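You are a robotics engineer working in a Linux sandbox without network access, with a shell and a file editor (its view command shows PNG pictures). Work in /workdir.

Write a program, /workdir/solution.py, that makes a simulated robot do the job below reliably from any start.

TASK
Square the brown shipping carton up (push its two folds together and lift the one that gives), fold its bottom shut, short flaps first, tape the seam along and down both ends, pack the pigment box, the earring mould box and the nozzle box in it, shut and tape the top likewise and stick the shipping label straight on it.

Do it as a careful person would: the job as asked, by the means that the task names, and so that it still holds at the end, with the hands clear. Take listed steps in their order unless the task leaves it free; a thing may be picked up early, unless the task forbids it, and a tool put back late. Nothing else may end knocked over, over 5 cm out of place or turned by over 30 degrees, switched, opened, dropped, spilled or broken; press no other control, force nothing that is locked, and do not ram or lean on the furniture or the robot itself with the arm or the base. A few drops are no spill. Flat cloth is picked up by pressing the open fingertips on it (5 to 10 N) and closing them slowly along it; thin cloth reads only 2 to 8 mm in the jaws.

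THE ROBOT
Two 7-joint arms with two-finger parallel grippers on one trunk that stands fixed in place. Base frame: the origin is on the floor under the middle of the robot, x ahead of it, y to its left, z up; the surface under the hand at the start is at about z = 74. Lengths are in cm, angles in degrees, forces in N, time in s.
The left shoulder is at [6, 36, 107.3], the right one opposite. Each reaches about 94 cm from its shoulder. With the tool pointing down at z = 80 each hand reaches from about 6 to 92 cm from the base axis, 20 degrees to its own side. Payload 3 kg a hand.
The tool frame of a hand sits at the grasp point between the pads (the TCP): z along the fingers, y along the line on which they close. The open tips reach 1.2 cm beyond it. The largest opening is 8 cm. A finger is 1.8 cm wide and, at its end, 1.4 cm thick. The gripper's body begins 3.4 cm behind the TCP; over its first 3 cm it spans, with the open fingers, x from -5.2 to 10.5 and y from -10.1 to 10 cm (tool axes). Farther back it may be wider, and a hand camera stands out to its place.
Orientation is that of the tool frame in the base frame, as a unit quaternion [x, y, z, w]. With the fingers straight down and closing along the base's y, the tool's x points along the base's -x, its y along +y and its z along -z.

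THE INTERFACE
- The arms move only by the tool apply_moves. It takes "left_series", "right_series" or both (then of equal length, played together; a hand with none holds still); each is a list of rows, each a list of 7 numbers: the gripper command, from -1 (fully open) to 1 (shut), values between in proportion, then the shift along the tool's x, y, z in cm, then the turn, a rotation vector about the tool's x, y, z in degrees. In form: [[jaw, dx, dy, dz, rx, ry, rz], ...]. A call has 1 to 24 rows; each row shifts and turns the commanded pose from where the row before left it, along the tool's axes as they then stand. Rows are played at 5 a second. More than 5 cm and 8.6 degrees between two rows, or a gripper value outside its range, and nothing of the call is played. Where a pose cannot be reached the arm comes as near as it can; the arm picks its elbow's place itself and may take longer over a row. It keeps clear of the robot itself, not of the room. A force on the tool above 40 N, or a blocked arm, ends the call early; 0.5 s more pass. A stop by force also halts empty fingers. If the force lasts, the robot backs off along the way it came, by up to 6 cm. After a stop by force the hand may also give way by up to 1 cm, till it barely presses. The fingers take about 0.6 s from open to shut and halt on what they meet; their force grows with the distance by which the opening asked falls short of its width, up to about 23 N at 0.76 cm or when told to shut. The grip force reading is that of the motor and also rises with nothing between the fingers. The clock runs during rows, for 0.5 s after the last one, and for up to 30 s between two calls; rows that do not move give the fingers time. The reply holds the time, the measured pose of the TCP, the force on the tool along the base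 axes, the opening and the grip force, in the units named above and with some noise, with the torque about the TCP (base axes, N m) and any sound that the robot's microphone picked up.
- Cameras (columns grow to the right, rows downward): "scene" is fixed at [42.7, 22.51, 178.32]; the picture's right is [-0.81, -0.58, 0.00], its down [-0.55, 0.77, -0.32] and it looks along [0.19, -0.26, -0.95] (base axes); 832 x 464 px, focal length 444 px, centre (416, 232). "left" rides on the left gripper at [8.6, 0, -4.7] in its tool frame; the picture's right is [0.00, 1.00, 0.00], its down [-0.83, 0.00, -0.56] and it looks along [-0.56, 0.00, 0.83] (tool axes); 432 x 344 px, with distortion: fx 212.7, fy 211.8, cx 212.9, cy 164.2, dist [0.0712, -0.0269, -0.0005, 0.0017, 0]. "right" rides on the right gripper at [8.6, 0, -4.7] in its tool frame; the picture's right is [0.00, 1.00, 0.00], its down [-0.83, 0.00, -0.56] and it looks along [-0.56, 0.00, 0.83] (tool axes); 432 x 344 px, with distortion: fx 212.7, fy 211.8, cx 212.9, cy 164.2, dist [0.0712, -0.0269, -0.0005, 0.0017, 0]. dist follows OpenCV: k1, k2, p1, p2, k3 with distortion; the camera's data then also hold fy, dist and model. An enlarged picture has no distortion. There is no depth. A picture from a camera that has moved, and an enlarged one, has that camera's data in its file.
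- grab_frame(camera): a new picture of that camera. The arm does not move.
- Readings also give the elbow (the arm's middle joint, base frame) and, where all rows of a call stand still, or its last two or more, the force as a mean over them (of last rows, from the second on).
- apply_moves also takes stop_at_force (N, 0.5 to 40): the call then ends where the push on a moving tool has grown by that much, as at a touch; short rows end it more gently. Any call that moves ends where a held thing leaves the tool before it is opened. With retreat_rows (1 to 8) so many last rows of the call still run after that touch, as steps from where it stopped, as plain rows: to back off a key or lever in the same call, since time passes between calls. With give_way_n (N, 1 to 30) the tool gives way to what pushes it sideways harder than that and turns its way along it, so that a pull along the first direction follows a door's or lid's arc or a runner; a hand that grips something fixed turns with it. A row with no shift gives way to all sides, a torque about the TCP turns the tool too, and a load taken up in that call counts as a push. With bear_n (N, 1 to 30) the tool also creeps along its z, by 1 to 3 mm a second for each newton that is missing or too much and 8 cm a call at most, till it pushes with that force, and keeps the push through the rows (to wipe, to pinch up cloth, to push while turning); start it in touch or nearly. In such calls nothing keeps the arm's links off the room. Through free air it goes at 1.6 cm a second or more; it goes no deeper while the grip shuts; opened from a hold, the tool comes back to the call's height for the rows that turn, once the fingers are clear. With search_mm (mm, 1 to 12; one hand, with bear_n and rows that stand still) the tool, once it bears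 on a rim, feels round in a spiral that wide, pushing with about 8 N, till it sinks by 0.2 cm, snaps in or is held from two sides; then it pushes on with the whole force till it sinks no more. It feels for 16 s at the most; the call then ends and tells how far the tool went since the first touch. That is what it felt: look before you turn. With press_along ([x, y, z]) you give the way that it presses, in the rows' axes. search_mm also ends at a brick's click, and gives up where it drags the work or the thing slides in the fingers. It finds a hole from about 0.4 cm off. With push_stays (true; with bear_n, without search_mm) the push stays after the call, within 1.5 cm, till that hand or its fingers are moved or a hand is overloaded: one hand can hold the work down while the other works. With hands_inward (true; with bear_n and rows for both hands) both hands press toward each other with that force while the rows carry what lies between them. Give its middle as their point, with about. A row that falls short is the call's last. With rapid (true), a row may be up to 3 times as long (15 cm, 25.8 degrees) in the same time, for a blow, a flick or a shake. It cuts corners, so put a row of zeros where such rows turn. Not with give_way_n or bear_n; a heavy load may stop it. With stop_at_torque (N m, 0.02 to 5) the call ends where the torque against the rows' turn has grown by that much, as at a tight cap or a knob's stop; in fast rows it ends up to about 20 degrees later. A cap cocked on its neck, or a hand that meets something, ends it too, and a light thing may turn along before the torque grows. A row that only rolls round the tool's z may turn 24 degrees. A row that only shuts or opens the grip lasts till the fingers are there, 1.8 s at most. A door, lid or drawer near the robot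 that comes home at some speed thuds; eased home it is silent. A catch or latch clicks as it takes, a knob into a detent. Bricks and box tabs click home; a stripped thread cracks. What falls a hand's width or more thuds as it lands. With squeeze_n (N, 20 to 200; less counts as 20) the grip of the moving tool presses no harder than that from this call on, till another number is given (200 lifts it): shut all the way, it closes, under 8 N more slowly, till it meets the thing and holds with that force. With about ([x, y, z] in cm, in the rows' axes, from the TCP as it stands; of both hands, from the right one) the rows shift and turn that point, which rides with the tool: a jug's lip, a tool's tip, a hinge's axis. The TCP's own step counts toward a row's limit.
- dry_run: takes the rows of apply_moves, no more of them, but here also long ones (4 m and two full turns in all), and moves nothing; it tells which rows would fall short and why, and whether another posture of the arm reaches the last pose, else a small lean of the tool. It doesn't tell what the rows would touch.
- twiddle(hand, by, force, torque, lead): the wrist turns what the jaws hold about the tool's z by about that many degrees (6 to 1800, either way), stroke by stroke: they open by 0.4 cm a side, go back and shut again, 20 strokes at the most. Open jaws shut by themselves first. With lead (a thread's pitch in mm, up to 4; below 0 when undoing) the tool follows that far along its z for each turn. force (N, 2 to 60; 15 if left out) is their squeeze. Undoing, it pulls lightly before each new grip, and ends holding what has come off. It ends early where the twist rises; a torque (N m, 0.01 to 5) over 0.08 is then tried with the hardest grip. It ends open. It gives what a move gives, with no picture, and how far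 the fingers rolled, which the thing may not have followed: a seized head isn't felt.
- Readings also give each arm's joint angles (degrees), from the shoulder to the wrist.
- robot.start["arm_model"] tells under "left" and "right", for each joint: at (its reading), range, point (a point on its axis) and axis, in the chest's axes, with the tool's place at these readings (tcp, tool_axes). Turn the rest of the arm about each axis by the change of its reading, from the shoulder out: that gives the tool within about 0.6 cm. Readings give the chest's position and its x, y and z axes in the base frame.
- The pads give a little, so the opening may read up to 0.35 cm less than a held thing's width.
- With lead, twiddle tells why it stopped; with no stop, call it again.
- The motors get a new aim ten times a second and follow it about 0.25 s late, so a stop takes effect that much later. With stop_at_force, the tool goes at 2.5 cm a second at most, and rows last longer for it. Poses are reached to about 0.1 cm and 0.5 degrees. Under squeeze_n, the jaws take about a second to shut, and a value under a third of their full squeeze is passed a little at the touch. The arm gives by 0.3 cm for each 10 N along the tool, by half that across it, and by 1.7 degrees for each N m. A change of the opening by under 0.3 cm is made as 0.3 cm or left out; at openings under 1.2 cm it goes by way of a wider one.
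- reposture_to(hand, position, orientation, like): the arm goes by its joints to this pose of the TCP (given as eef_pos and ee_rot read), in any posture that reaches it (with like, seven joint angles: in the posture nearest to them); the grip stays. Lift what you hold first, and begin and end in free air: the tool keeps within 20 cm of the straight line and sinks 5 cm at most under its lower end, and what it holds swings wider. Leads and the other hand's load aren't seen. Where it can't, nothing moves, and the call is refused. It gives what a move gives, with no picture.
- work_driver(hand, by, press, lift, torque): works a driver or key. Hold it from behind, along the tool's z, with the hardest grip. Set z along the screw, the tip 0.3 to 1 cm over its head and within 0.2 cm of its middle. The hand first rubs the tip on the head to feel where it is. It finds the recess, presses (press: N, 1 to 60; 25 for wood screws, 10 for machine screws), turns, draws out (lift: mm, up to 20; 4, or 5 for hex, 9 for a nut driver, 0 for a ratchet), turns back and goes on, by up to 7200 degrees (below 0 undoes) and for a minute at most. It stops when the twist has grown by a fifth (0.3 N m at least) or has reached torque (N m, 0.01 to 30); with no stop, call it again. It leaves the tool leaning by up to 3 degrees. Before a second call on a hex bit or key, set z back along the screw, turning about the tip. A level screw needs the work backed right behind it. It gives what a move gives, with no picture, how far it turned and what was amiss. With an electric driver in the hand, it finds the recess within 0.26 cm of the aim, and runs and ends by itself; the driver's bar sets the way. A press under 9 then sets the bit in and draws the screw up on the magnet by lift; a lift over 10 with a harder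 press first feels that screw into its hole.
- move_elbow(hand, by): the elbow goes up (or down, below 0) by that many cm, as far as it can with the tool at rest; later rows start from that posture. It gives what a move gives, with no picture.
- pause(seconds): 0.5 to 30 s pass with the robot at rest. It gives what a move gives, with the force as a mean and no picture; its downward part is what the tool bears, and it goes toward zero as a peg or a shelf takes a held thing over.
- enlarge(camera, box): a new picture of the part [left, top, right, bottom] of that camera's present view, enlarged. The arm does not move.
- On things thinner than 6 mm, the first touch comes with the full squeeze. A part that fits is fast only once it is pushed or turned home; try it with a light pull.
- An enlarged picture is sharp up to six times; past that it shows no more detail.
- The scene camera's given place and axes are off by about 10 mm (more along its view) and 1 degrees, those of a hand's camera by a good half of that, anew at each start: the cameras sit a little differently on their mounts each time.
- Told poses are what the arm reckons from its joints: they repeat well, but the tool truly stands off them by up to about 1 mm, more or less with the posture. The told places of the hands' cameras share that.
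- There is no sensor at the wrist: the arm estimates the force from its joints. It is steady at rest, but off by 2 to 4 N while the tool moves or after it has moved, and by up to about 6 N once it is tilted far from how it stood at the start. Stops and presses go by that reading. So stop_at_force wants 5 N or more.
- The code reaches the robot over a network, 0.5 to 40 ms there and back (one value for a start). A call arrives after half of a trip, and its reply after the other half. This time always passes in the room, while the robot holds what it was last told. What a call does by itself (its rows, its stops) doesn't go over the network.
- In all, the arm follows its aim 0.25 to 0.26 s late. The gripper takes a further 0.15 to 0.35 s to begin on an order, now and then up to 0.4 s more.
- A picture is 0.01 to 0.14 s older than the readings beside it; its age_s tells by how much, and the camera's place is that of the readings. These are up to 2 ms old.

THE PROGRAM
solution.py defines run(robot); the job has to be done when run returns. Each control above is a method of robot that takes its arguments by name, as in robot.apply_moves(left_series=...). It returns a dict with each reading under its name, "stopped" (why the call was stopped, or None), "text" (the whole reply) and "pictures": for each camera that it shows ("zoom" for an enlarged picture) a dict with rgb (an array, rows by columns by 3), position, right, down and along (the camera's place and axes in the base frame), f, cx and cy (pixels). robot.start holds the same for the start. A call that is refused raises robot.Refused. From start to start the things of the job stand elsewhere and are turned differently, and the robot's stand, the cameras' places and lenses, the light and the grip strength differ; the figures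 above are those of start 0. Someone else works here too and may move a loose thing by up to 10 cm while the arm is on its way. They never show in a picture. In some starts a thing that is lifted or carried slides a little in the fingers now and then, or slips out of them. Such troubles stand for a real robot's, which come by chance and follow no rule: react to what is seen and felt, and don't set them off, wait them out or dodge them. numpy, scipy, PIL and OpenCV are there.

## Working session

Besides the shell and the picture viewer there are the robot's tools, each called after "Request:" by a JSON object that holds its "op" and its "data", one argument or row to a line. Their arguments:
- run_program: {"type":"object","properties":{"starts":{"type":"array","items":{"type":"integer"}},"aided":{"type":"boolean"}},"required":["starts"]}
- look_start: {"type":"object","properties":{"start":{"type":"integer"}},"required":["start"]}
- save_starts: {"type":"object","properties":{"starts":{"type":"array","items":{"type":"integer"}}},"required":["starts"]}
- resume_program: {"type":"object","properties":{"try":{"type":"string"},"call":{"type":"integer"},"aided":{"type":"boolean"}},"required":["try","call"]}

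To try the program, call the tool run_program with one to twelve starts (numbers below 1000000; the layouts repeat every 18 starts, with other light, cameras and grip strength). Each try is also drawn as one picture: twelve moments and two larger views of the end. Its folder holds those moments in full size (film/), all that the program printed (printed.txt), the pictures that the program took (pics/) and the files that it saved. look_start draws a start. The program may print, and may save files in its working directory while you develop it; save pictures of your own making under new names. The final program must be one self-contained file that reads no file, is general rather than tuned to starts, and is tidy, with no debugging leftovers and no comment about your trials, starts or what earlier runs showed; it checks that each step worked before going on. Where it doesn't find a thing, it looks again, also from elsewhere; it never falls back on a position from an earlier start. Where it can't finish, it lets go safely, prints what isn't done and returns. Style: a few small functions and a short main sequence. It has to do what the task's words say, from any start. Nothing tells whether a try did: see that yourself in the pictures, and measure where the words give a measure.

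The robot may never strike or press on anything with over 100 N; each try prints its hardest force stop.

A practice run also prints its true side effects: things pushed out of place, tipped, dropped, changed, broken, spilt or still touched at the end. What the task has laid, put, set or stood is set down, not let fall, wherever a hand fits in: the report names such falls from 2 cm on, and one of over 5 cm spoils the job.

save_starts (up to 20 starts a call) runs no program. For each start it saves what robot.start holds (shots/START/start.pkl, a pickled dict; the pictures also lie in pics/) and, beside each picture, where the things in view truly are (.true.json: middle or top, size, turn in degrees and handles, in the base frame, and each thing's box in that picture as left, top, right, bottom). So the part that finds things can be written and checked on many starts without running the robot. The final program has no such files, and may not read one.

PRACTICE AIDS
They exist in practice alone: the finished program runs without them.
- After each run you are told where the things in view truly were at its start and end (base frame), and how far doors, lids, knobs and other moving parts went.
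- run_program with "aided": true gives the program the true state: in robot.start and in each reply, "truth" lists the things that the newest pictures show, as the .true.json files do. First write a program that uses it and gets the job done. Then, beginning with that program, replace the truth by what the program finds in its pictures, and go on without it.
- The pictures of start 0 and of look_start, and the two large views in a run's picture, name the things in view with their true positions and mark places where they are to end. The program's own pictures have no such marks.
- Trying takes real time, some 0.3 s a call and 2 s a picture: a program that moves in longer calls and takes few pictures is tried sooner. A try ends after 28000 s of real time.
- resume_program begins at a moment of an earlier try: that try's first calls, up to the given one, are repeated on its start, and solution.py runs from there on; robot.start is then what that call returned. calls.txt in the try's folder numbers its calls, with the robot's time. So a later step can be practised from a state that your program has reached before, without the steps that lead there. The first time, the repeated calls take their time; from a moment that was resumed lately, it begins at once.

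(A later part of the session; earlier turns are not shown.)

```bash
cd /workdir; ls dev; wc -l dev/*.py
```

```text
c1.py
e1.py
e10.py
e11.py
e12.py
e13.py
e14.py
e15.py
e16.py
e17.py
e18.py
e19.py
e2.py
e20.py
e3.py
e4.py
e5.py
e6.py
e7.py
e8.py
e9.py
f1.py
fake.py
g1.py
gunlib.py
ikstudy.py
kin.py
layouts.py
lays.py
lib.py
mk.sh
mont.py
p1.py
plan.py
st2.py
st3.py
st4.py
steps.py
t1.py
vt.py
   24 dev/c1.py
   17 dev/e1.py
   17 dev/e10.py
   24 dev/e11.py
   12 dev/e12.py
   16 dev/e13.py
   24 dev/e14.py
   19 dev/e15.py
   25 dev/e16.py
   14 dev/e17.py
    6 dev/e18.py
   12 dev/e19.py
   13 dev/e2.py
   15 dev/e20.py
   27 dev/e3.py
   27 dev/e4.py
   18 dev/e5.py
   26 dev/e6.py
    6 dev/e7.py
   13 dev/e8.py
   33 dev/e9.py
   41 dev/f1.py
   65 dev/fake.py
   22 dev/g1.py
   14 dev/gunlib.py
   33 dev/ikstudy.py
   30 dev/kin.py
    9 dev/layouts.py
   14 dev/lays.py
  124 dev/lib.py
   12 dev/mont.py
   18 dev/p1.py
   18 dev/plan.py
   28 dev/st2.py
   32 dev/st3.py
   12 dev/st4.py
   81 dev/steps.py
   16 dev/t1.py
   30 dev/vt.py
  987 total
```

```bash
cd /workdir/dev; cat lib.py steps.py
```

```text
import numpy as np, cv2
from scipy.spatial.transform import Rotation as Rot
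np.set_printoptions(precision=2, suppress=True, linewidth=160)
TABLE = 74.0
X, Y, Z = np.eye(3)
def unit(v):
    v = np.asarray(v, float); return v / np.linalg.norm(v)
def turn(axis, deg):
    return Rot.from_rotvec(unit(axis) * np.radians(deg)).as_matrix()
def frame(z, y=None, x=None):
    z = unit(z)
    if y is not None:
        x = unit(np.cross(y, z))
    else:
        x = unit(np.asarray(x, float) - z * np.dot(x, z))
    return np.column_stack([x, np.cross(z, x), z])
def heading(deg):
    return np.array([np.cos(np.radians(deg)), np.sin(np.radians(deg)), 0.0])
DOWN = frame(-Z, y=Y)
CAM_AT = np.array([8.6, 0, -4.7]); CAM_AXES = np.column_stack([[0, 1, 0], [-.8282, 0, -.5605], [-.5605, 0, .8282]])

TWIST_FROM = dict(left=-95, right=72)
def attitude(h, R):
    """an orientation as the tool's lean from straight down (rotation vector) and its twist, within what the wrist allows"""
    axis = np.cross(-Z, R[:, 2]); lean = axis / max(np.linalg.norm(axis), 1e-9) * np.degrees(np.arccos(np.clip(-R[2, 2], -1, 1)))
    x = Rot.from_rotvec(-lean, degrees=True).apply(R[:, 0])
    return np.array([*lean[:2], (np.degrees(np.arctan2(x[1], x[0])) - TWIST_FROM[h]) % 360 + TWIST_FROM[h]])
def orient(a): return Rot.from_rotvec([a[0], a[1], 0], degrees=True).as_matrix() @ frame(-Z, x=heading(a[2]))
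def arc(h, A, B):
    if max(A[2, 2], B[2, 2]) < -.6:
        a0, a1 = attitude(h, A), attitude(h, B); return lambda f: orient(a0 + (a1 - a0) * f)
    v = Rot.from_matrix(A.T @ B).as_rotvec(); return lambda f: A @ Rot.from_rotvec(f * v).as_matrix()
def sweep(way):
    Rs = Rot.from_matrix([way(f) for f in np.linspace(0, 1, 9)]); return 8 * np.degrees((Rs[:-1].inv() * Rs[1:]).magnitude().max())
class Bot:
    def __init__(s, robot):
        s.r = robot; s.last = robot.start; s.aim = {}; s.jaw = {}; s.truth = {}
        s.note(robot.start)
        for h in ('left', 'right'):
            s.aim[h] = s.pose(h)
            s.jaw[h] = -1.0 if s.last[h + '_finger_gap'] > 7.5 else 1.0
    def note(s, r):
        if 'left_eef_pos' in r:
            s.last = r
            extra = [l for l in r['text'].split('\n') if not l.startswith(('time_s', 'left_', 'right_', 'chest', 'left joints allow', 'right joints allow', 'stops so far'))]
            if extra: print('  >>', ' / '.join(extra)[:300])
        if r.get('truth'): s.last_truth = r['truth']
        for t in r.get('truth') or []: s.truth[t['name'].replace('brown shipping ', '')] = t
        return r
    def pose(s, h):
        return np.array(s.last[h + '_eef_pos'], float), Rot.from_quat(s.last[h + '_ee_rot']).as_matrix()
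    def force(s, h): return np.array(s.last[h + '_ft_force'])
    def gap(s, h): return s.last[h + '_finger_gap']
    def joints(s, h): return np.array(s.last[h + '_joint angles'])
    def goto(s, h, p, R, like=None):
        kw = {} if like is None else dict(like=[float(a) for a in like])
        r = s.note(s.r.reposture_to(hand=h, position=[float(a) for a in p], orientation=[float(a) for a in Rot.from_matrix(R).as_quat()], **kw))
        s.aim[h] = s.pose(h); return r
    def play(s, poses, hold=0, **kw):
        """poses: hand -> list of (p, R, jaw), one per row"""
        n = max(len(v) for v in poses.values())
        poses = {h: list(v) + [v[-1]] * (n - len(v) + hold) for h, v in poses.items()}
        n += hold
        for i in range(0, n, 24):
            args = {}
            for h, seq in poses.items():
                p, R = s.base(h); rows = []
                for q, Q, jaw in seq[i:i + 24]:
                    rows.append([float(jaw), *map(float, R.T @ (q - p)), *map(float, Rot.from_matrix(R.T @ Q).as_rotvec(degrees=True))])
                    p, R = q, Q
                args[h + '_series'] = rows; s.aim[h] = (p, R); s.jaw[h] = jaw
            r = s.note(s.r.apply_moves(**args, **kw))
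            if r['stopped']:
                for h in poses: s.aim[h] = s.pose(h)
                return r
        return r
    def base(s, h): return s.aim[h]
    def tag(s, t):
        if getattr(s.r, 'fake', 0): s.r.tag = t
        else: print('==', t, s.last['time_s'])
    def move(s, step=4.0, deg=7.5, hold=0, left=None, right=None, **kw):
        """left/right: list of waypoints (p, R[, jaw]); waypoints of the two hands are played in step"""
        ways = {h: (w if isinstance(w, list) else [w]) for h, w in (('left', left), ('right', right)) if w is not None}
        cur = {h: (*s.base(h), s.jaw[h]) for h in ways}; out = {h: [] for h in ways}
        for k in range(max(len(w) for w in ways.values())):
            tgt = {}
            for h, w in ways.items():
                t = w[min(k, len(w) - 1)]
                tgt[h] = (cur[h][0] if t[0] is None else np.asarray(t[0], float), cur[h][1] if t[1] is None else t[1], t[2] if len(t) > 2 else cur[h][2])
            arcs = {h: arc(h, cur[h][1], tgt[h][1]) for h in ways}
            n = max(1, *(int(np.ceil(max(np.linalg.norm(tgt[h][0] - cur[h][0]) / step, sweep(arcs[h]) / deg) - 1e-6)) for h in ways))
            for h in ways:
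                for i in range(1, n + 1):
                    out[h].append((cur[h][0] + (tgt[h][0] - cur[h][0]) * i / n, arcs[h](i / n), tgt[h][2]))
            cur = tgt
        return s.play(out, hold=hold, **kw)
    def grip(s, h, jaw, rows=4, **kw):
        return s.play({h: [(*s.base(h), jaw)] * rows}, **kw)
    def shot(s, cam='scene'):
        return s.note(s.r.grab_frame(camera=cam))['pictures'][cam]
    def zoom(s, cam, box):
        return s.note(s.r.enlarge(camera=cam, box=[int(round(b)) for b in box]))['pictures']['zoom']
    def show(s, tag='', hands=('left', 'right')):
        print(tag, 't', s.last['time_s'], *[f"| {h[0]} p {s.pose(h)[0]} err {s.pose(h)[0]-s.aim[h][0]} {np.degrees(Rot.from_matrix(s.pose(h)[1].T@s.aim[h][1]).magnitude()):.1f}deg F {s.force(h)} gap {s.gap(h)}" for h in hands])

def project(pic, P):
    d = np.asarray(P, float) - pic['position']
    x, y = d @ pic['right'] / (d @ pic['along']), d @ pic['down'] / (d @ pic['along'])
    if 'dist' in pic:
        k1, k2, p1, p2, k3 = pic['dist']; r2 = x * x + y * y; g = 1 + k1 * r2 + k2 * r2 ** 2 + k3 * r2 ** 3
        x, y = x * g + 2 * p1 * x * y + p2 * (r2 + 2 * x * x), y * g + p1 * (r2 + 2 * y * y) + 2 * p2 * x * y
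    return np.stack([x * pic['f'] + pic['cx'], y * pic.get('fy', pic['f']) + pic['cy']], -1)
def view_pose(target, along, dist, right):
    along = unit(along); right = unit(np.asarray(right, float) - along * np.dot(right, along))
    R = np.column_stack([right, np.cross(along, right), along]) @ CAM_AXES.T
    R = Rot.from_matrix(R).as_matrix()
    return np.asarray(target, float) - along * dist - R @ CAM_AT, R
def jaw_for(gap): return float(np.clip(1 - gap / 4.0, -1, 1))
def angles(b, tag='', shot=False):
    if shot: b.shot()
    T = {t['name'].replace('brown shipping carton', 'c'): t for t in b.last_truth}
    s = ' '.join(f"{''.join(w[0] for w in n.split()[1:]).upper()}={t['now']:.0f}" for n, t in sorted(T.items()) if 'now' in t)
    c = T.get('c'); i = T.get('c inside')
    print(tag, s, '| c', c and (c['centre'], c['yaw'], c['tilt']), '| in', i and (i['top'], i['yaw']))
HANDS = ('left', 'right')
LONG, SHORT, HIGH, FLAP, CARD = 20.0, 14.0, 10.1, 7.0, 0.36
def sync(b):
    for h in HANDS: b.aim[h] = b.pose(h)
def sind(a): return np.sin(np.radians(a))
def cosd(a): return np.cos(np.radians(a))
def square_up(b, c, u, shift=12.0, over=135):
    v = np.cross(Z, u); FORK = 3.0
    def left(du, z=.38, tilt=6):
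        R = turn(v, -tilt) @ frame(-Z, x=-u)
        return c + (du - 10) * u + z * Z - R @ [-.9, 0, 1.2], R, jaw_for(5.5)
    def right(f, push=0, s=0, dz=0):
        R = turn(v, np.interp(f, [60, 78], [15, 0])) @ frame(-Z, x=-v)
        tip = c + (10 + s - push + 14 * cosd(f)) * u + (CARD + dz + 14 * sind(f)) * Z
        return tip - R @ [0, -FORK / 2, 1.2], R, jaw_for(FORK)
    def log(tag):
        T = b.truth
        if 'carton left wall' not in T or getattr(b.r, 'fake', 0): return
        print(tag, 'FR %.1f %.1f FL %.1f %.1f' % (b.force('right')@u, b.force('right')[2], b.force('left')@u, b.force('left')[2]), 'LW', T['carton left wall']['now'], 'tilt', T['carton']['tilt'], 'u %.1f v %.1f' % ((T['carton']['centre'] - c) @ u, (T['carton']['centre'] - c) @ v), T['carton']['yaw'], 'gap', b.gap('right'), 'err', *[np.round(np.linalg.norm(b.pose(h)[0]-b.aim[h][0]),2) for h in HANDS])
    b.tag('square')
    b.move(left=[left(-1.2, 12), left(-1.2, 2)], right=[right(2, -1, dz=12), right(2, -1, dz=1.5)])
    b.move(left=[left(-1, .6), left(-.3, .6), left(-.2), left(.65)], right=[right(2, -1), right(2, -.3), right(2, -.2), right(2, .75)], step=.6, hold=1); log('push'); b.shot()
    b.move(left=[left(.65), left(.6)], right=[right(8, .75), right(15, .65)], step=.4, hold=2); log('15')
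    def both(f):
        s = shift * np.clip((f - 25) / 30, 0, 1); k = np.interp(f, [15, 30, 50], [.55, .3, .25])
        t = np.interp(f, [15, 25, 52, 62], [6, 3, 3, 13]); z = np.interp(f, [15, 25], [.19, .35]) + 1.8 * sind(t)
        face = lambda h: ((h - CARD) * cosd(f) - CARD) / sind(f)
        tip = k + np.interp(f, [45, 55], [0, 1]) * face(z)
        block = face(z + 5.9 * cosd(t) + 4.3 * sind(t)) + 5.9 * sind(t) - 4.3 * cosd(t) + .1
        return left(s + min(tip, block), z, t), right(f, k, s, np.interp(f, [15, 40, 70, 85], [0, .1, .1, -.1]))
    for fs in ([20, 25, 30], [35, 40, 45], [50, 55], [60, 65, 70], [75, 80], [85, 90], [95, 100]):
        L, R = zip(*map(both, fs)); b.move(left=list(L), right=list(R), step=1.2, hold=2); log(fs[-1])
    b.shot()
    b.move(left=[left(shift - 6, 5, 13), left(shift - 9, 16, 13)], step=3, hold=1); log('left off')
    for fs in ([105, 110, 115, 120], np.linspace(125, over, 5)):
        b.move(right=[right(f, .25, shift, np.interp(f, [100, 130], [-.1, .25])) for f in fs], step=1.2, hold=2); log(fs[-1])
    b.move(right=right(over, .25, shift, 0)); b.note(b.r.pause(seconds=5))
    b.move(right=[right(f, .25, shift, np.interp(f, [90, 115, 130], [1, .4, .3])) for f in np.linspace(over, 90, 9)], step=1.5, hold=1); log('back')
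    b.move(right=right(90, 0, shift, 6), step=1.5, hold=2); log('off')

def clamp_poses(mid, n, half, d, lean=14, gap=5.5):
    """both hands' fingertips on the two walls at mid -+ half n; the hands point d degrees below the level direction Z x n"""
    out = {}
    for h, sg in (('left', 1), ('right', -1)):
        R = frame(cosd(lean) * sg * n + sind(lean) * (cosd(d) * np.cross(Z, n) - sind(d) * Z), x=-sg * n)
        out[h] = (mid - sg * half * n - R @ [-.9, 0, 1.2], R, jaw_for(gap))
    return out
def both_hands(ways): return {h: [w[h] for w in ways] for h in HANDS}
def tip_over(b, m0, n0, m1, n1, half, d0, d1, air):
    b.tag('clamp')
    b.move(**both_hands([clamp_poses(m0 + 14 * Z, n0, half + 5, 80, 50), clamp_poses(m0 + 4 * Z, n0, half + 2, d0), clamp_poses(m0, n0, half + 2, d0)]))
    k = half - .45
    b.move(**both_hands([clamp_poses(m0, n0, k, d0)]), step=.6, hold=2); b.show('clamped'); angles(b, shot=True)
    b.tag('flip')
    a0, a1 = (np.degrees(np.arctan2(n[1], n[0])) for n in (n0, n1))
    up0, up1 = m0 * [1, 1, 0] + air * Z, m1 * [1, 1, 0] + air * Z
    ways = [clamp_poses(up0, n0, k, d0)] + [clamp_poses(up0 + (up1 - up0) * f, heading(a0 + (a1 - a0) * f), k, d0 + (d1 - d0) * f) for f in np.linspace(0, 1, 19)[1:]]
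    b.move(**both_hands(ways), step=2, hold=2); b.show('flipped'); angles(b, shot=True)
    b.move(**both_hands([clamp_poses(m1, n1, k, d1)]), step=1.2, hold=2); b.show('down'); angles(b)
    b.move(**both_hands([clamp_poses(m1, n1, half + .5, d1)]), step=.4)
    b.move(**both_hands([clamp_poses(m1, n1, half + 3, d1), clamp_poses(m1 + 18 * Z, n1, half + 10, 90, 70)])); angles(b, shot=True)
def swing(b, W0, s0, W1, s1, high):
    """pinch the upright long flap on the side s0 and bring the carton round"""
    b.tag('swing')
    a0, a1 = (np.degrees(np.arctan2(n[1], n[0])) for n in (s0, s1))
    def at(f, dz=0, jaw=1):
        s = heading(a0 + (a1 - a0) * f); return W0 + (W1 - W0) * f + (SHORT + CARD) / 2 * s + (high - 1.6 + dz) * Z, frame(-Z, y=-s), jaw
    b.move(right=[at(0, 7, 0), at(0, 0, 0)]); b.grip('right', 1); b.show('pinched', ['right']); angles(b)
    b.move(right=[at(f, .3) for f in np.linspace(0, 1, 12)] + [at(1)], step=1.5, hold=2); angles(b)
    b.grip('right', 0); b.move(right=at(1, 6, 0)); angles(b, shot=True)
def fold(b, hinge, inward, R, to, gap):
    """press on the free edge of an upright flap with the inner finger and take it over; past level the outer finger goes on"""
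    side = np.sign(R[:, 1] @ inward); j = jaw_for(gap); r = gap + 1.4
    def at(a, dz=0):
        if a <= 90: tip = hinge + (FLAP * sind(a) - CARD * cosd(a) - .4 * sind(a)) * inward + (FLAP * cosd(a) + CARD * sind(a) + dz) * Z
        else: r0 = FLAP - .4 - r - .7; tip = hinge + (r0 * sind(a) - CARD * cosd(a) + r + .7) * inward + (r0 * cosd(a) + CARD * sind(a) + dz) * Z
        return tip - R @ [0, side * r / 2, 1.2], R, j
    b.move(right=[at(0, 5), at(0, .8)]); b.move(right=at(0, -.2), step=.4, hold=2); b.show('edge', ['right']); angles(b)
    for As in (range(10, 31, 10), range(40, 91, 10), range(100, to + 1, 5)):
        if len(As): b.move(right=[at(a, np.interp(a, [10, 60], [-.2, 0])) for a in As], step=1.3, hold=2); b.show(As[-1], ['right']); angles(b)
    b.move(right=[at(a, 1) for a in range(to, 39, -10)] + [at(40, 6)], step=2); angles(b, shot=True)
```

```bash
cd /workdir/dev; cat f1.py g1.py p1.py c1.py e20.py t1.py
```

```text
def carton_true(b):
    b.shot(); T = b.truth
    c = np.array(T['carton']['centre']); i = c + 7.18 * np.cross(Z, heading(T['carton']['yaw']))
    t = heading(T['carton']['yaw']); t *= np.sign(t @ heading(50)); W = i * [1, 1, 0] + TABLE * Z
    return W, t, np.cross(t, Z)
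def edge(hinge, inward, a):
    return hinge + (FLAP * sind(a) - CARD / 2 * cosd(a)) * inward + (FLAP * cosd(a) + CARD / 2 * sind(a) * (1 + sind(a) ** 2)) * Z
def drag(b, hinge, inward, R, gap, back, to=90):
    j = jaw_for(gap)
    def at(a, dz=0): return edge(hinge, inward, a) - back * inward + (dz + 1.2) * Z, R, j
    sync(b)
    b.move(right=[at(0, 4), at(0, .8)]); b.move(right=at(0, -.15), step=.4, hold=2); b.show('edge', ['right'])
    for As in ([4, 8, 12, 16, 20, 24, 30, 36, 42], range(50, to + 1, 10)):
        b.move(right=[at(a, np.interp(a, [10, 60], [-.25, -.1])) for a in As], step=1.3, hold=2); b.show(As[-1], ['right']); angles(b)
    return at
def fold_short(b, hinge, inward, R, tight=1.4):
    at = drag(b, hinge, inward, R, 8, 4.9)
    b.move(right=[(hinge + 1.9 * inward + .3 * Z, R, -1)], step=.6)
    for off, gap, depth in ((1.2, 6.5, .9), (.2, 4.5, 1.0), (-.2, 4, 1.7), (-.2, 2.4, 1.7), (-.2, tight, 1.7)):
        b.move(right=(hinge + (off + gap / 2 - 2) * (off > 0) * 0 * inward + (gap / 2 - .36) * inward * 1 + (1.2 - depth) * Z, R, jaw_for(gap)), step=.5, hold=3)
    b.show(gap, ['right'])
    b.note(b.r.pause(seconds=8)); angles(b)
    b.move(right=(None, None, jaw_for(4)), hold=2); b.move(right=(b.aim['right'][0] + 12 * Z, R), step=2); angles(b, shot=True)
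def fold_long(b, hinge, inward, R):
    at = drag(b, hinge, inward, R, 0, 0)
    b.note(b.r.pause(seconds=8))
    b.move(right=[at(a, .3) for a in range(90, 29, -10)] + [at(30, 4)], step=2); angles(b, shot=True)
def hold_and_fold(b, W, t, s, top):
    """right holds the short flaps down while left takes the -s long flap over"""
    sync(b); rim = W + top * Z
    RR = turn(t, 10) @ frame(-Z, x=s); RL = turn(t, -14) @ frame(-Z, x=-s)
    def right(h): return rim + 3.2 * s + h * Z - 1.2 * RR[:, 2], RR, -1
    def left(a, dz=0): return edge(rim + .36 * Z - 7.18 * s, s, a) + 4 * t + dz * Z - RL @ [-.2, 0, 1.2], RL, -1
    b.move(right=[right(12), right(2)], left=[(left(0, 8)[0] - 6 * s, RL, -1), left(0, 1)]); b.move(right=right(-.4), step=.8, hold=2); b.show('held'); angles(b)
    b.move(left=left(0, -.2), step=.4, hold=2); b.show('edge')
    for As in ([4, 8, 12, 16, 20, 24], [30, 36, 42]):
        b.move(left=[left(a, np.interp(a, [10, 60], [-.25, -.1])) for a in As], step=1.3, hold=2); b.show(As[-1]); angles(b, shot=True)
    b.move(right=[right(10), (right(14)[0] + 10 * s, RR)]); b.show('away'); angles(b)
    b.move(left=[left(a, -.1) for a in range(50, 91, 10)], step=1.3, hold=2); b.show(90); angles(b)
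    b.note(b.r.pause(seconds=8))
    b.move(left=[left(a, .3) for a in range(90, 29, -10)] + [left(30, 4), (left(30, 14)[0] - 14 * s, RL)], step=2); angles(b, shot=True)
def gun_frame(droop): return np.column_stack([[-cosd(droop), 0, sind(droop)], Y, [-sind(droop), 0, -cosd(droop)]])
ROLLER = np.array([14.15, -5.05, 0.0]); GRIP = np.array([-4.2, -1.85, 0])
def take_gun(b, g, a, droop=17, h='right'):
    A = np.column_stack([a, np.cross(Z, a), Z]); R = A @ gun_frame(droop).T; p = g + A @ GRIP
    sync(b); b.move(right=[(p + 30 * Z, R, 0), (p + 3 * Z, R, 0)]); b.move(right=(p, R, 0), step=1, hold=1); b.grip(h, 1); b.show('gripped', [h])
    b.move(right=(p + 30 * Z, R), step=3)
def gun_true(b):
    b.shot('right'); b.shot(); t = b.truth['red tape gun']; p, R = b.pose('right')
    cen = R.T @ (np.array(t['centre']) - p); d = cen - R.T @ (np.array(t['handles'][0]) - p)
    c = Y * np.sign(d[1]); a = unit(d - c * (d @ c)); G = np.column_stack([a, c, np.cross(a, c)])
    print('gun in tool', cen + G @ ROLLER, 'droop', np.degrees(np.arctan2(a[2], -a[0])).round(1))
    return cen + G @ ROLLER, G
def gun_pose(held, p, t, psi):
    roller, G = held
    a = -(cosd(psi) * Z + sind(psi) * t); n = np.cross(Z, t)
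    R = np.column_stack([a, np.cross(n, a), n]) @ G.T
    return p - R @ roller, R
def tape_truth(b): print('   tape:', [t for t in b.last_truth if 'tape' in t['name'] and 'gun' not in t['name']])
def look_at(b, h, P, half):
    pic = b.shot(h); x, y = project(pic, P); H, Wd = pic['rgb'].shape[:2]
    x = np.clip(x, half, Wd - half); y = np.clip(y, half * .8, H - half * .8)
    return b.zoom(h, [x - half, y - half * .8, x + half, y + half * .8])
def take_box(b, h, box, pitch=20, deep=.8, near=180):
    c = np.array(box['centre']); L, w, hh = box['size']; x = heading(box['yaw']); x *= np.sign(x @ heading(near)); j = jaw_for(w + 2.4)
    R = frame(-Z * cosd(pitch) - x * sind(pitch), x=x)
    p = c + (L / 2 - 1.5) * x * (pitch > 0) + (hh / 2 - deep) * Z - 1.2 * R[:, 2]
    sync(b); b.move(**{h: [(p * [1, 1, 0] + (TABLE + 26) * Z, R, j), (p + 3 * Z, R, j)]}); b.move(**{h: (p, R, j)}, step=1, hold=1)
    b.grip(h, 1, rows=6, squeeze_n=20); b.show('box', [h]); b.move(**{h: (p * [1, 1, 0] + (TABLE + 28) * Z, R)})
def flare(b, W, s, to=75):
    def at(a, r=5.2, back=0):
        out = {}
        for h, o in (('left', s), ('right', -s)):
            R = frame(-Z * cosd(12) - o * sind(12), x=o)
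            out[h] = (W + (7 + r * sind(a) - back) * o + (10.3 + r * cosd(a)) * Z - R @ [.9, 0, 1.2], R, 1)
        return out
    sync(b); b.move(**both_hands([at(0, 15, -3), at(0, 10, 1), at(0, 5.2, 1)]), step=3, hold=1); b.show('in'); angles(b, shot=True)
    for As in ([0, 10, 20, 30], [40, 50, 60], [70, to]):
        b.move(**both_hands([at(a) for a in As]), step=1, hold=2); b.show(As[-1]); angles(b)
    b.note(b.r.pause(seconds=2))
    b.move(**both_hands([at(a, 5.2, .5) for a in (60, 45, 30, 15)] + [at(10, 15)]), step=2); angles(b, shot=True)
def lean_in(o, deg): return frame(-Z * cosd(deg) - o * sind(deg), x=o)
def fold_short2(b, hinge, inward, R):
    def at(a, dz=0): return edge(hinge, inward, a) - .3 * inward + (dz + 1.2) * Z, R, 1
    sync(b); b.move(right=[at(0, 5), at(0, .8)]); b.move(right=at(0, -.15), step=.4, hold=1); b.show('edge', ['right'])
    b.move(right=[at(a, np.interp(a, [10, 60], [-.25, -.1])) for a in [4, 8, 12, 16, 20, 24, 30, 36, 42, 50, 60, 70, 80, 90]], step=1.3, hold=1); angles(b)
    b.move(right=[(hinge + 4.6 * inward + 1.5 * Z, R), (hinge + 4.3 * inward - .3 * Z, R)], step=.6, hold=1); b.show('crease', ['right']); b.note(b.r.pause(seconds=5)); angles(b)
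    b.move(right=[(hinge + 4.6 * inward + 3 * Z, R), (hinge + 4.6 * inward + 14 * Z, R)], step=2); angles(b, shot=True)
def push_pose(W, o, rim, a, r=5.6, off=0, dt=0):
    """fingertip on the outer face of the long flap on side o, at flap angle a"""
    R = lean_in(o, np.interp(a, [40, 85], [50, 13])); out = cosd(a) * o + sind(a) * Z
    return W + rim * Z + 7 * o + r * (cosd(a) * Z - sind(a) * o) + (CARD + off) * out + dt - R @ [0, 0, 1.2] + .6 * abs(R[:, 0] @ out) * out, R, 1
def close_long(b, W, t, s, rim, a0):
    RR = turn(t, -12) @ frame(-Z, x=-s)
    def hold(h): return W + (rim + h) * Z - 3.2 * s - 1.2 * RR[:, 2], RR, -1
    L = lambda a, **k: push_pose(W, s, rim, a, dt=-3 * t, **k); Rr = lambda a, **k: push_pose(W, -s, rim, a, dt=3 * t, **k)
    sync(b); p = L(a0, off=2.5)
    b.move(right=[hold(14), hold(5)], left=[(p[0] + 10 * Z, *p[1:]), p]); b.move(right=hold(-.7), step=.8, hold=2); b.show('held'); angles(b, shot=True)
    b.move(left=[L(a) for a in range(a0, 11, 10)], step=1.5, hold=1); b.show(10); angles(b)
    b.move(left=[L(a) for a in (20, 30, 40, 45)], step=1.3, hold=1); b.show(45); angles(b, shot=True)
    p = Rr(a0, off=2.5); b.move(right=[hold(12), (p[0] + 14 * Z, *p[1:])]); angles(b)
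    b.move(left=[L(a, r=np.interp(a, [50, 90], [5.6, 3.5]), off=-.4 * (a == 90)) for a in (55, 65, 75, 85, 90)], step=1.3, hold=2); b.show(90); angles(b, shot=True)
    b.move(right=p); b.move(right=[Rr(a, r=np.interp(a, [50, 90], [5.6, 3.5]), off=-.4 * (a == 90)) for a in range(a0, 91, 10)], step=1.5, hold=2); b.show('both'); angles(b)
    b.note(b.r.pause(seconds=6))
    b.move(left=[L(a, r=4, off=.5) for a in (80, 60, 40)] + [L(40, off=10)], right=[Rr(a, r=4, off=.5) for a in (80, 60, 40)] + [Rr(40, off=10)], step=2); angles(b, shot=True)
def run(robot):
    b = Bot(robot); T = b.truth
    b.shot(); W = np.array([61.4, -9.7, 74]); t = heading(194); s = np.cross(t, Z)
    flare(b, W, s, 95); b.move(left=([45, 50, 110], DOWN))
    take_box(b, 'right', T['pigment box'], pitch=25, deep=.65, near=316)
    R = frame(-Z, x=-t); P = W + 1.9 * t
    b.move(right=[(P + 28 * Z, R), (P + 15 * Z, R)], hold=1)
    for z in (9, 7.2, 6.4):
        b.move(right=(P + z * Z, R), step=1, hold=2); b.show(z, ['right']); angles(b)
    b.shot('right'); print(T['pigment box'])
    b.grip('right', jaw_for(6.2)); b.move(right=(P + 26 * Z, R), step=2); angles(b, shot=True); print(T['pigment box'])
    W, _, _ = carton_true(b)
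    for sg in (1, -1): fold_short2(b, W + 9.9 * Z + sg * 10 * t + 0 * s, -sg * t, frame(-Z, x=-s * 0 + t) if 0 else frame(-Z, x=s))
    W, _, _ = carton_true(b)
    close_long(b, W, t, s, 10.3, -60)
def clamp(mid, n, half, d, lean=None, gap=5.5):
    out = {}; D = cosd(d) * np.cross(Z, n) - sind(d) * Z; L = 14 * sind(d) if lean is None else lean
    for h, sg in (('left', 1), ('right', -1)):
        R = frame(cosd(L) * sg * n + sind(L) * D, x=cosd(L) * D - sind(L) * sg * n)
        out[h] = (mid - sg * (half + .9 * abs(sind(L))) * n - 1.2 * R[:, 2], R, jaw_for(gap))
    return out
def turn_over(b, W, n, high=11.4):
    half = 7.36; k = half - .45; sync(b)
    b.move(**both_hands([clamp(W + 26 * Z, n, half + 8, 150, 45), clamp(W + 22 * Z, n, half + 3, 90, 20), clamp(W + high * Z, n, half + 1.5, 90)]), hold=1); b.show('open'); print(b.joints('left'), b.joints('right'))
    b.move(**both_hands([clamp(W + high * Z, n, k, 90)]), step=.6, hold=2); b.show('clamped'); angles(b, shot=True)
    b.move(**both_hands([clamp(W + 19 * Z, n, k, 90)] + [clamp(W + 19 * Z, n, k, d) for d in range(96, 181, 6)]), step=2, hold=2); b.show('half'); angles(b, shot=True)
    b.move(**both_hands([clamp(W + 19 * Z, n, k, d) for d in range(186, 271, 6)]), step=2, hold=2); b.show('flipped'); angles(b, shot=True); print(b.joints('left'), b.joints('right'))
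    low = W + (17.5 - high + .1) * Z
    b.move(**both_hands([clamp(low + 2 * Z, n, k, 270)]), step=2); b.move(**both_hands([clamp(low, n, k, 270)]), step=.6, hold=2); b.show('down'); angles(b, shot=True)
    b.move(**both_hands([clamp(low, n, half + .5, 270)]), step=.4)
    b.move(**both_hands([clamp(low, n, half + 2, 270), clamp(W + 24 * Z, n, half + 4, 270), clamp(W + 28 * Z, n, half + 10, 200, -20)])); angles(b, shot=True)
```

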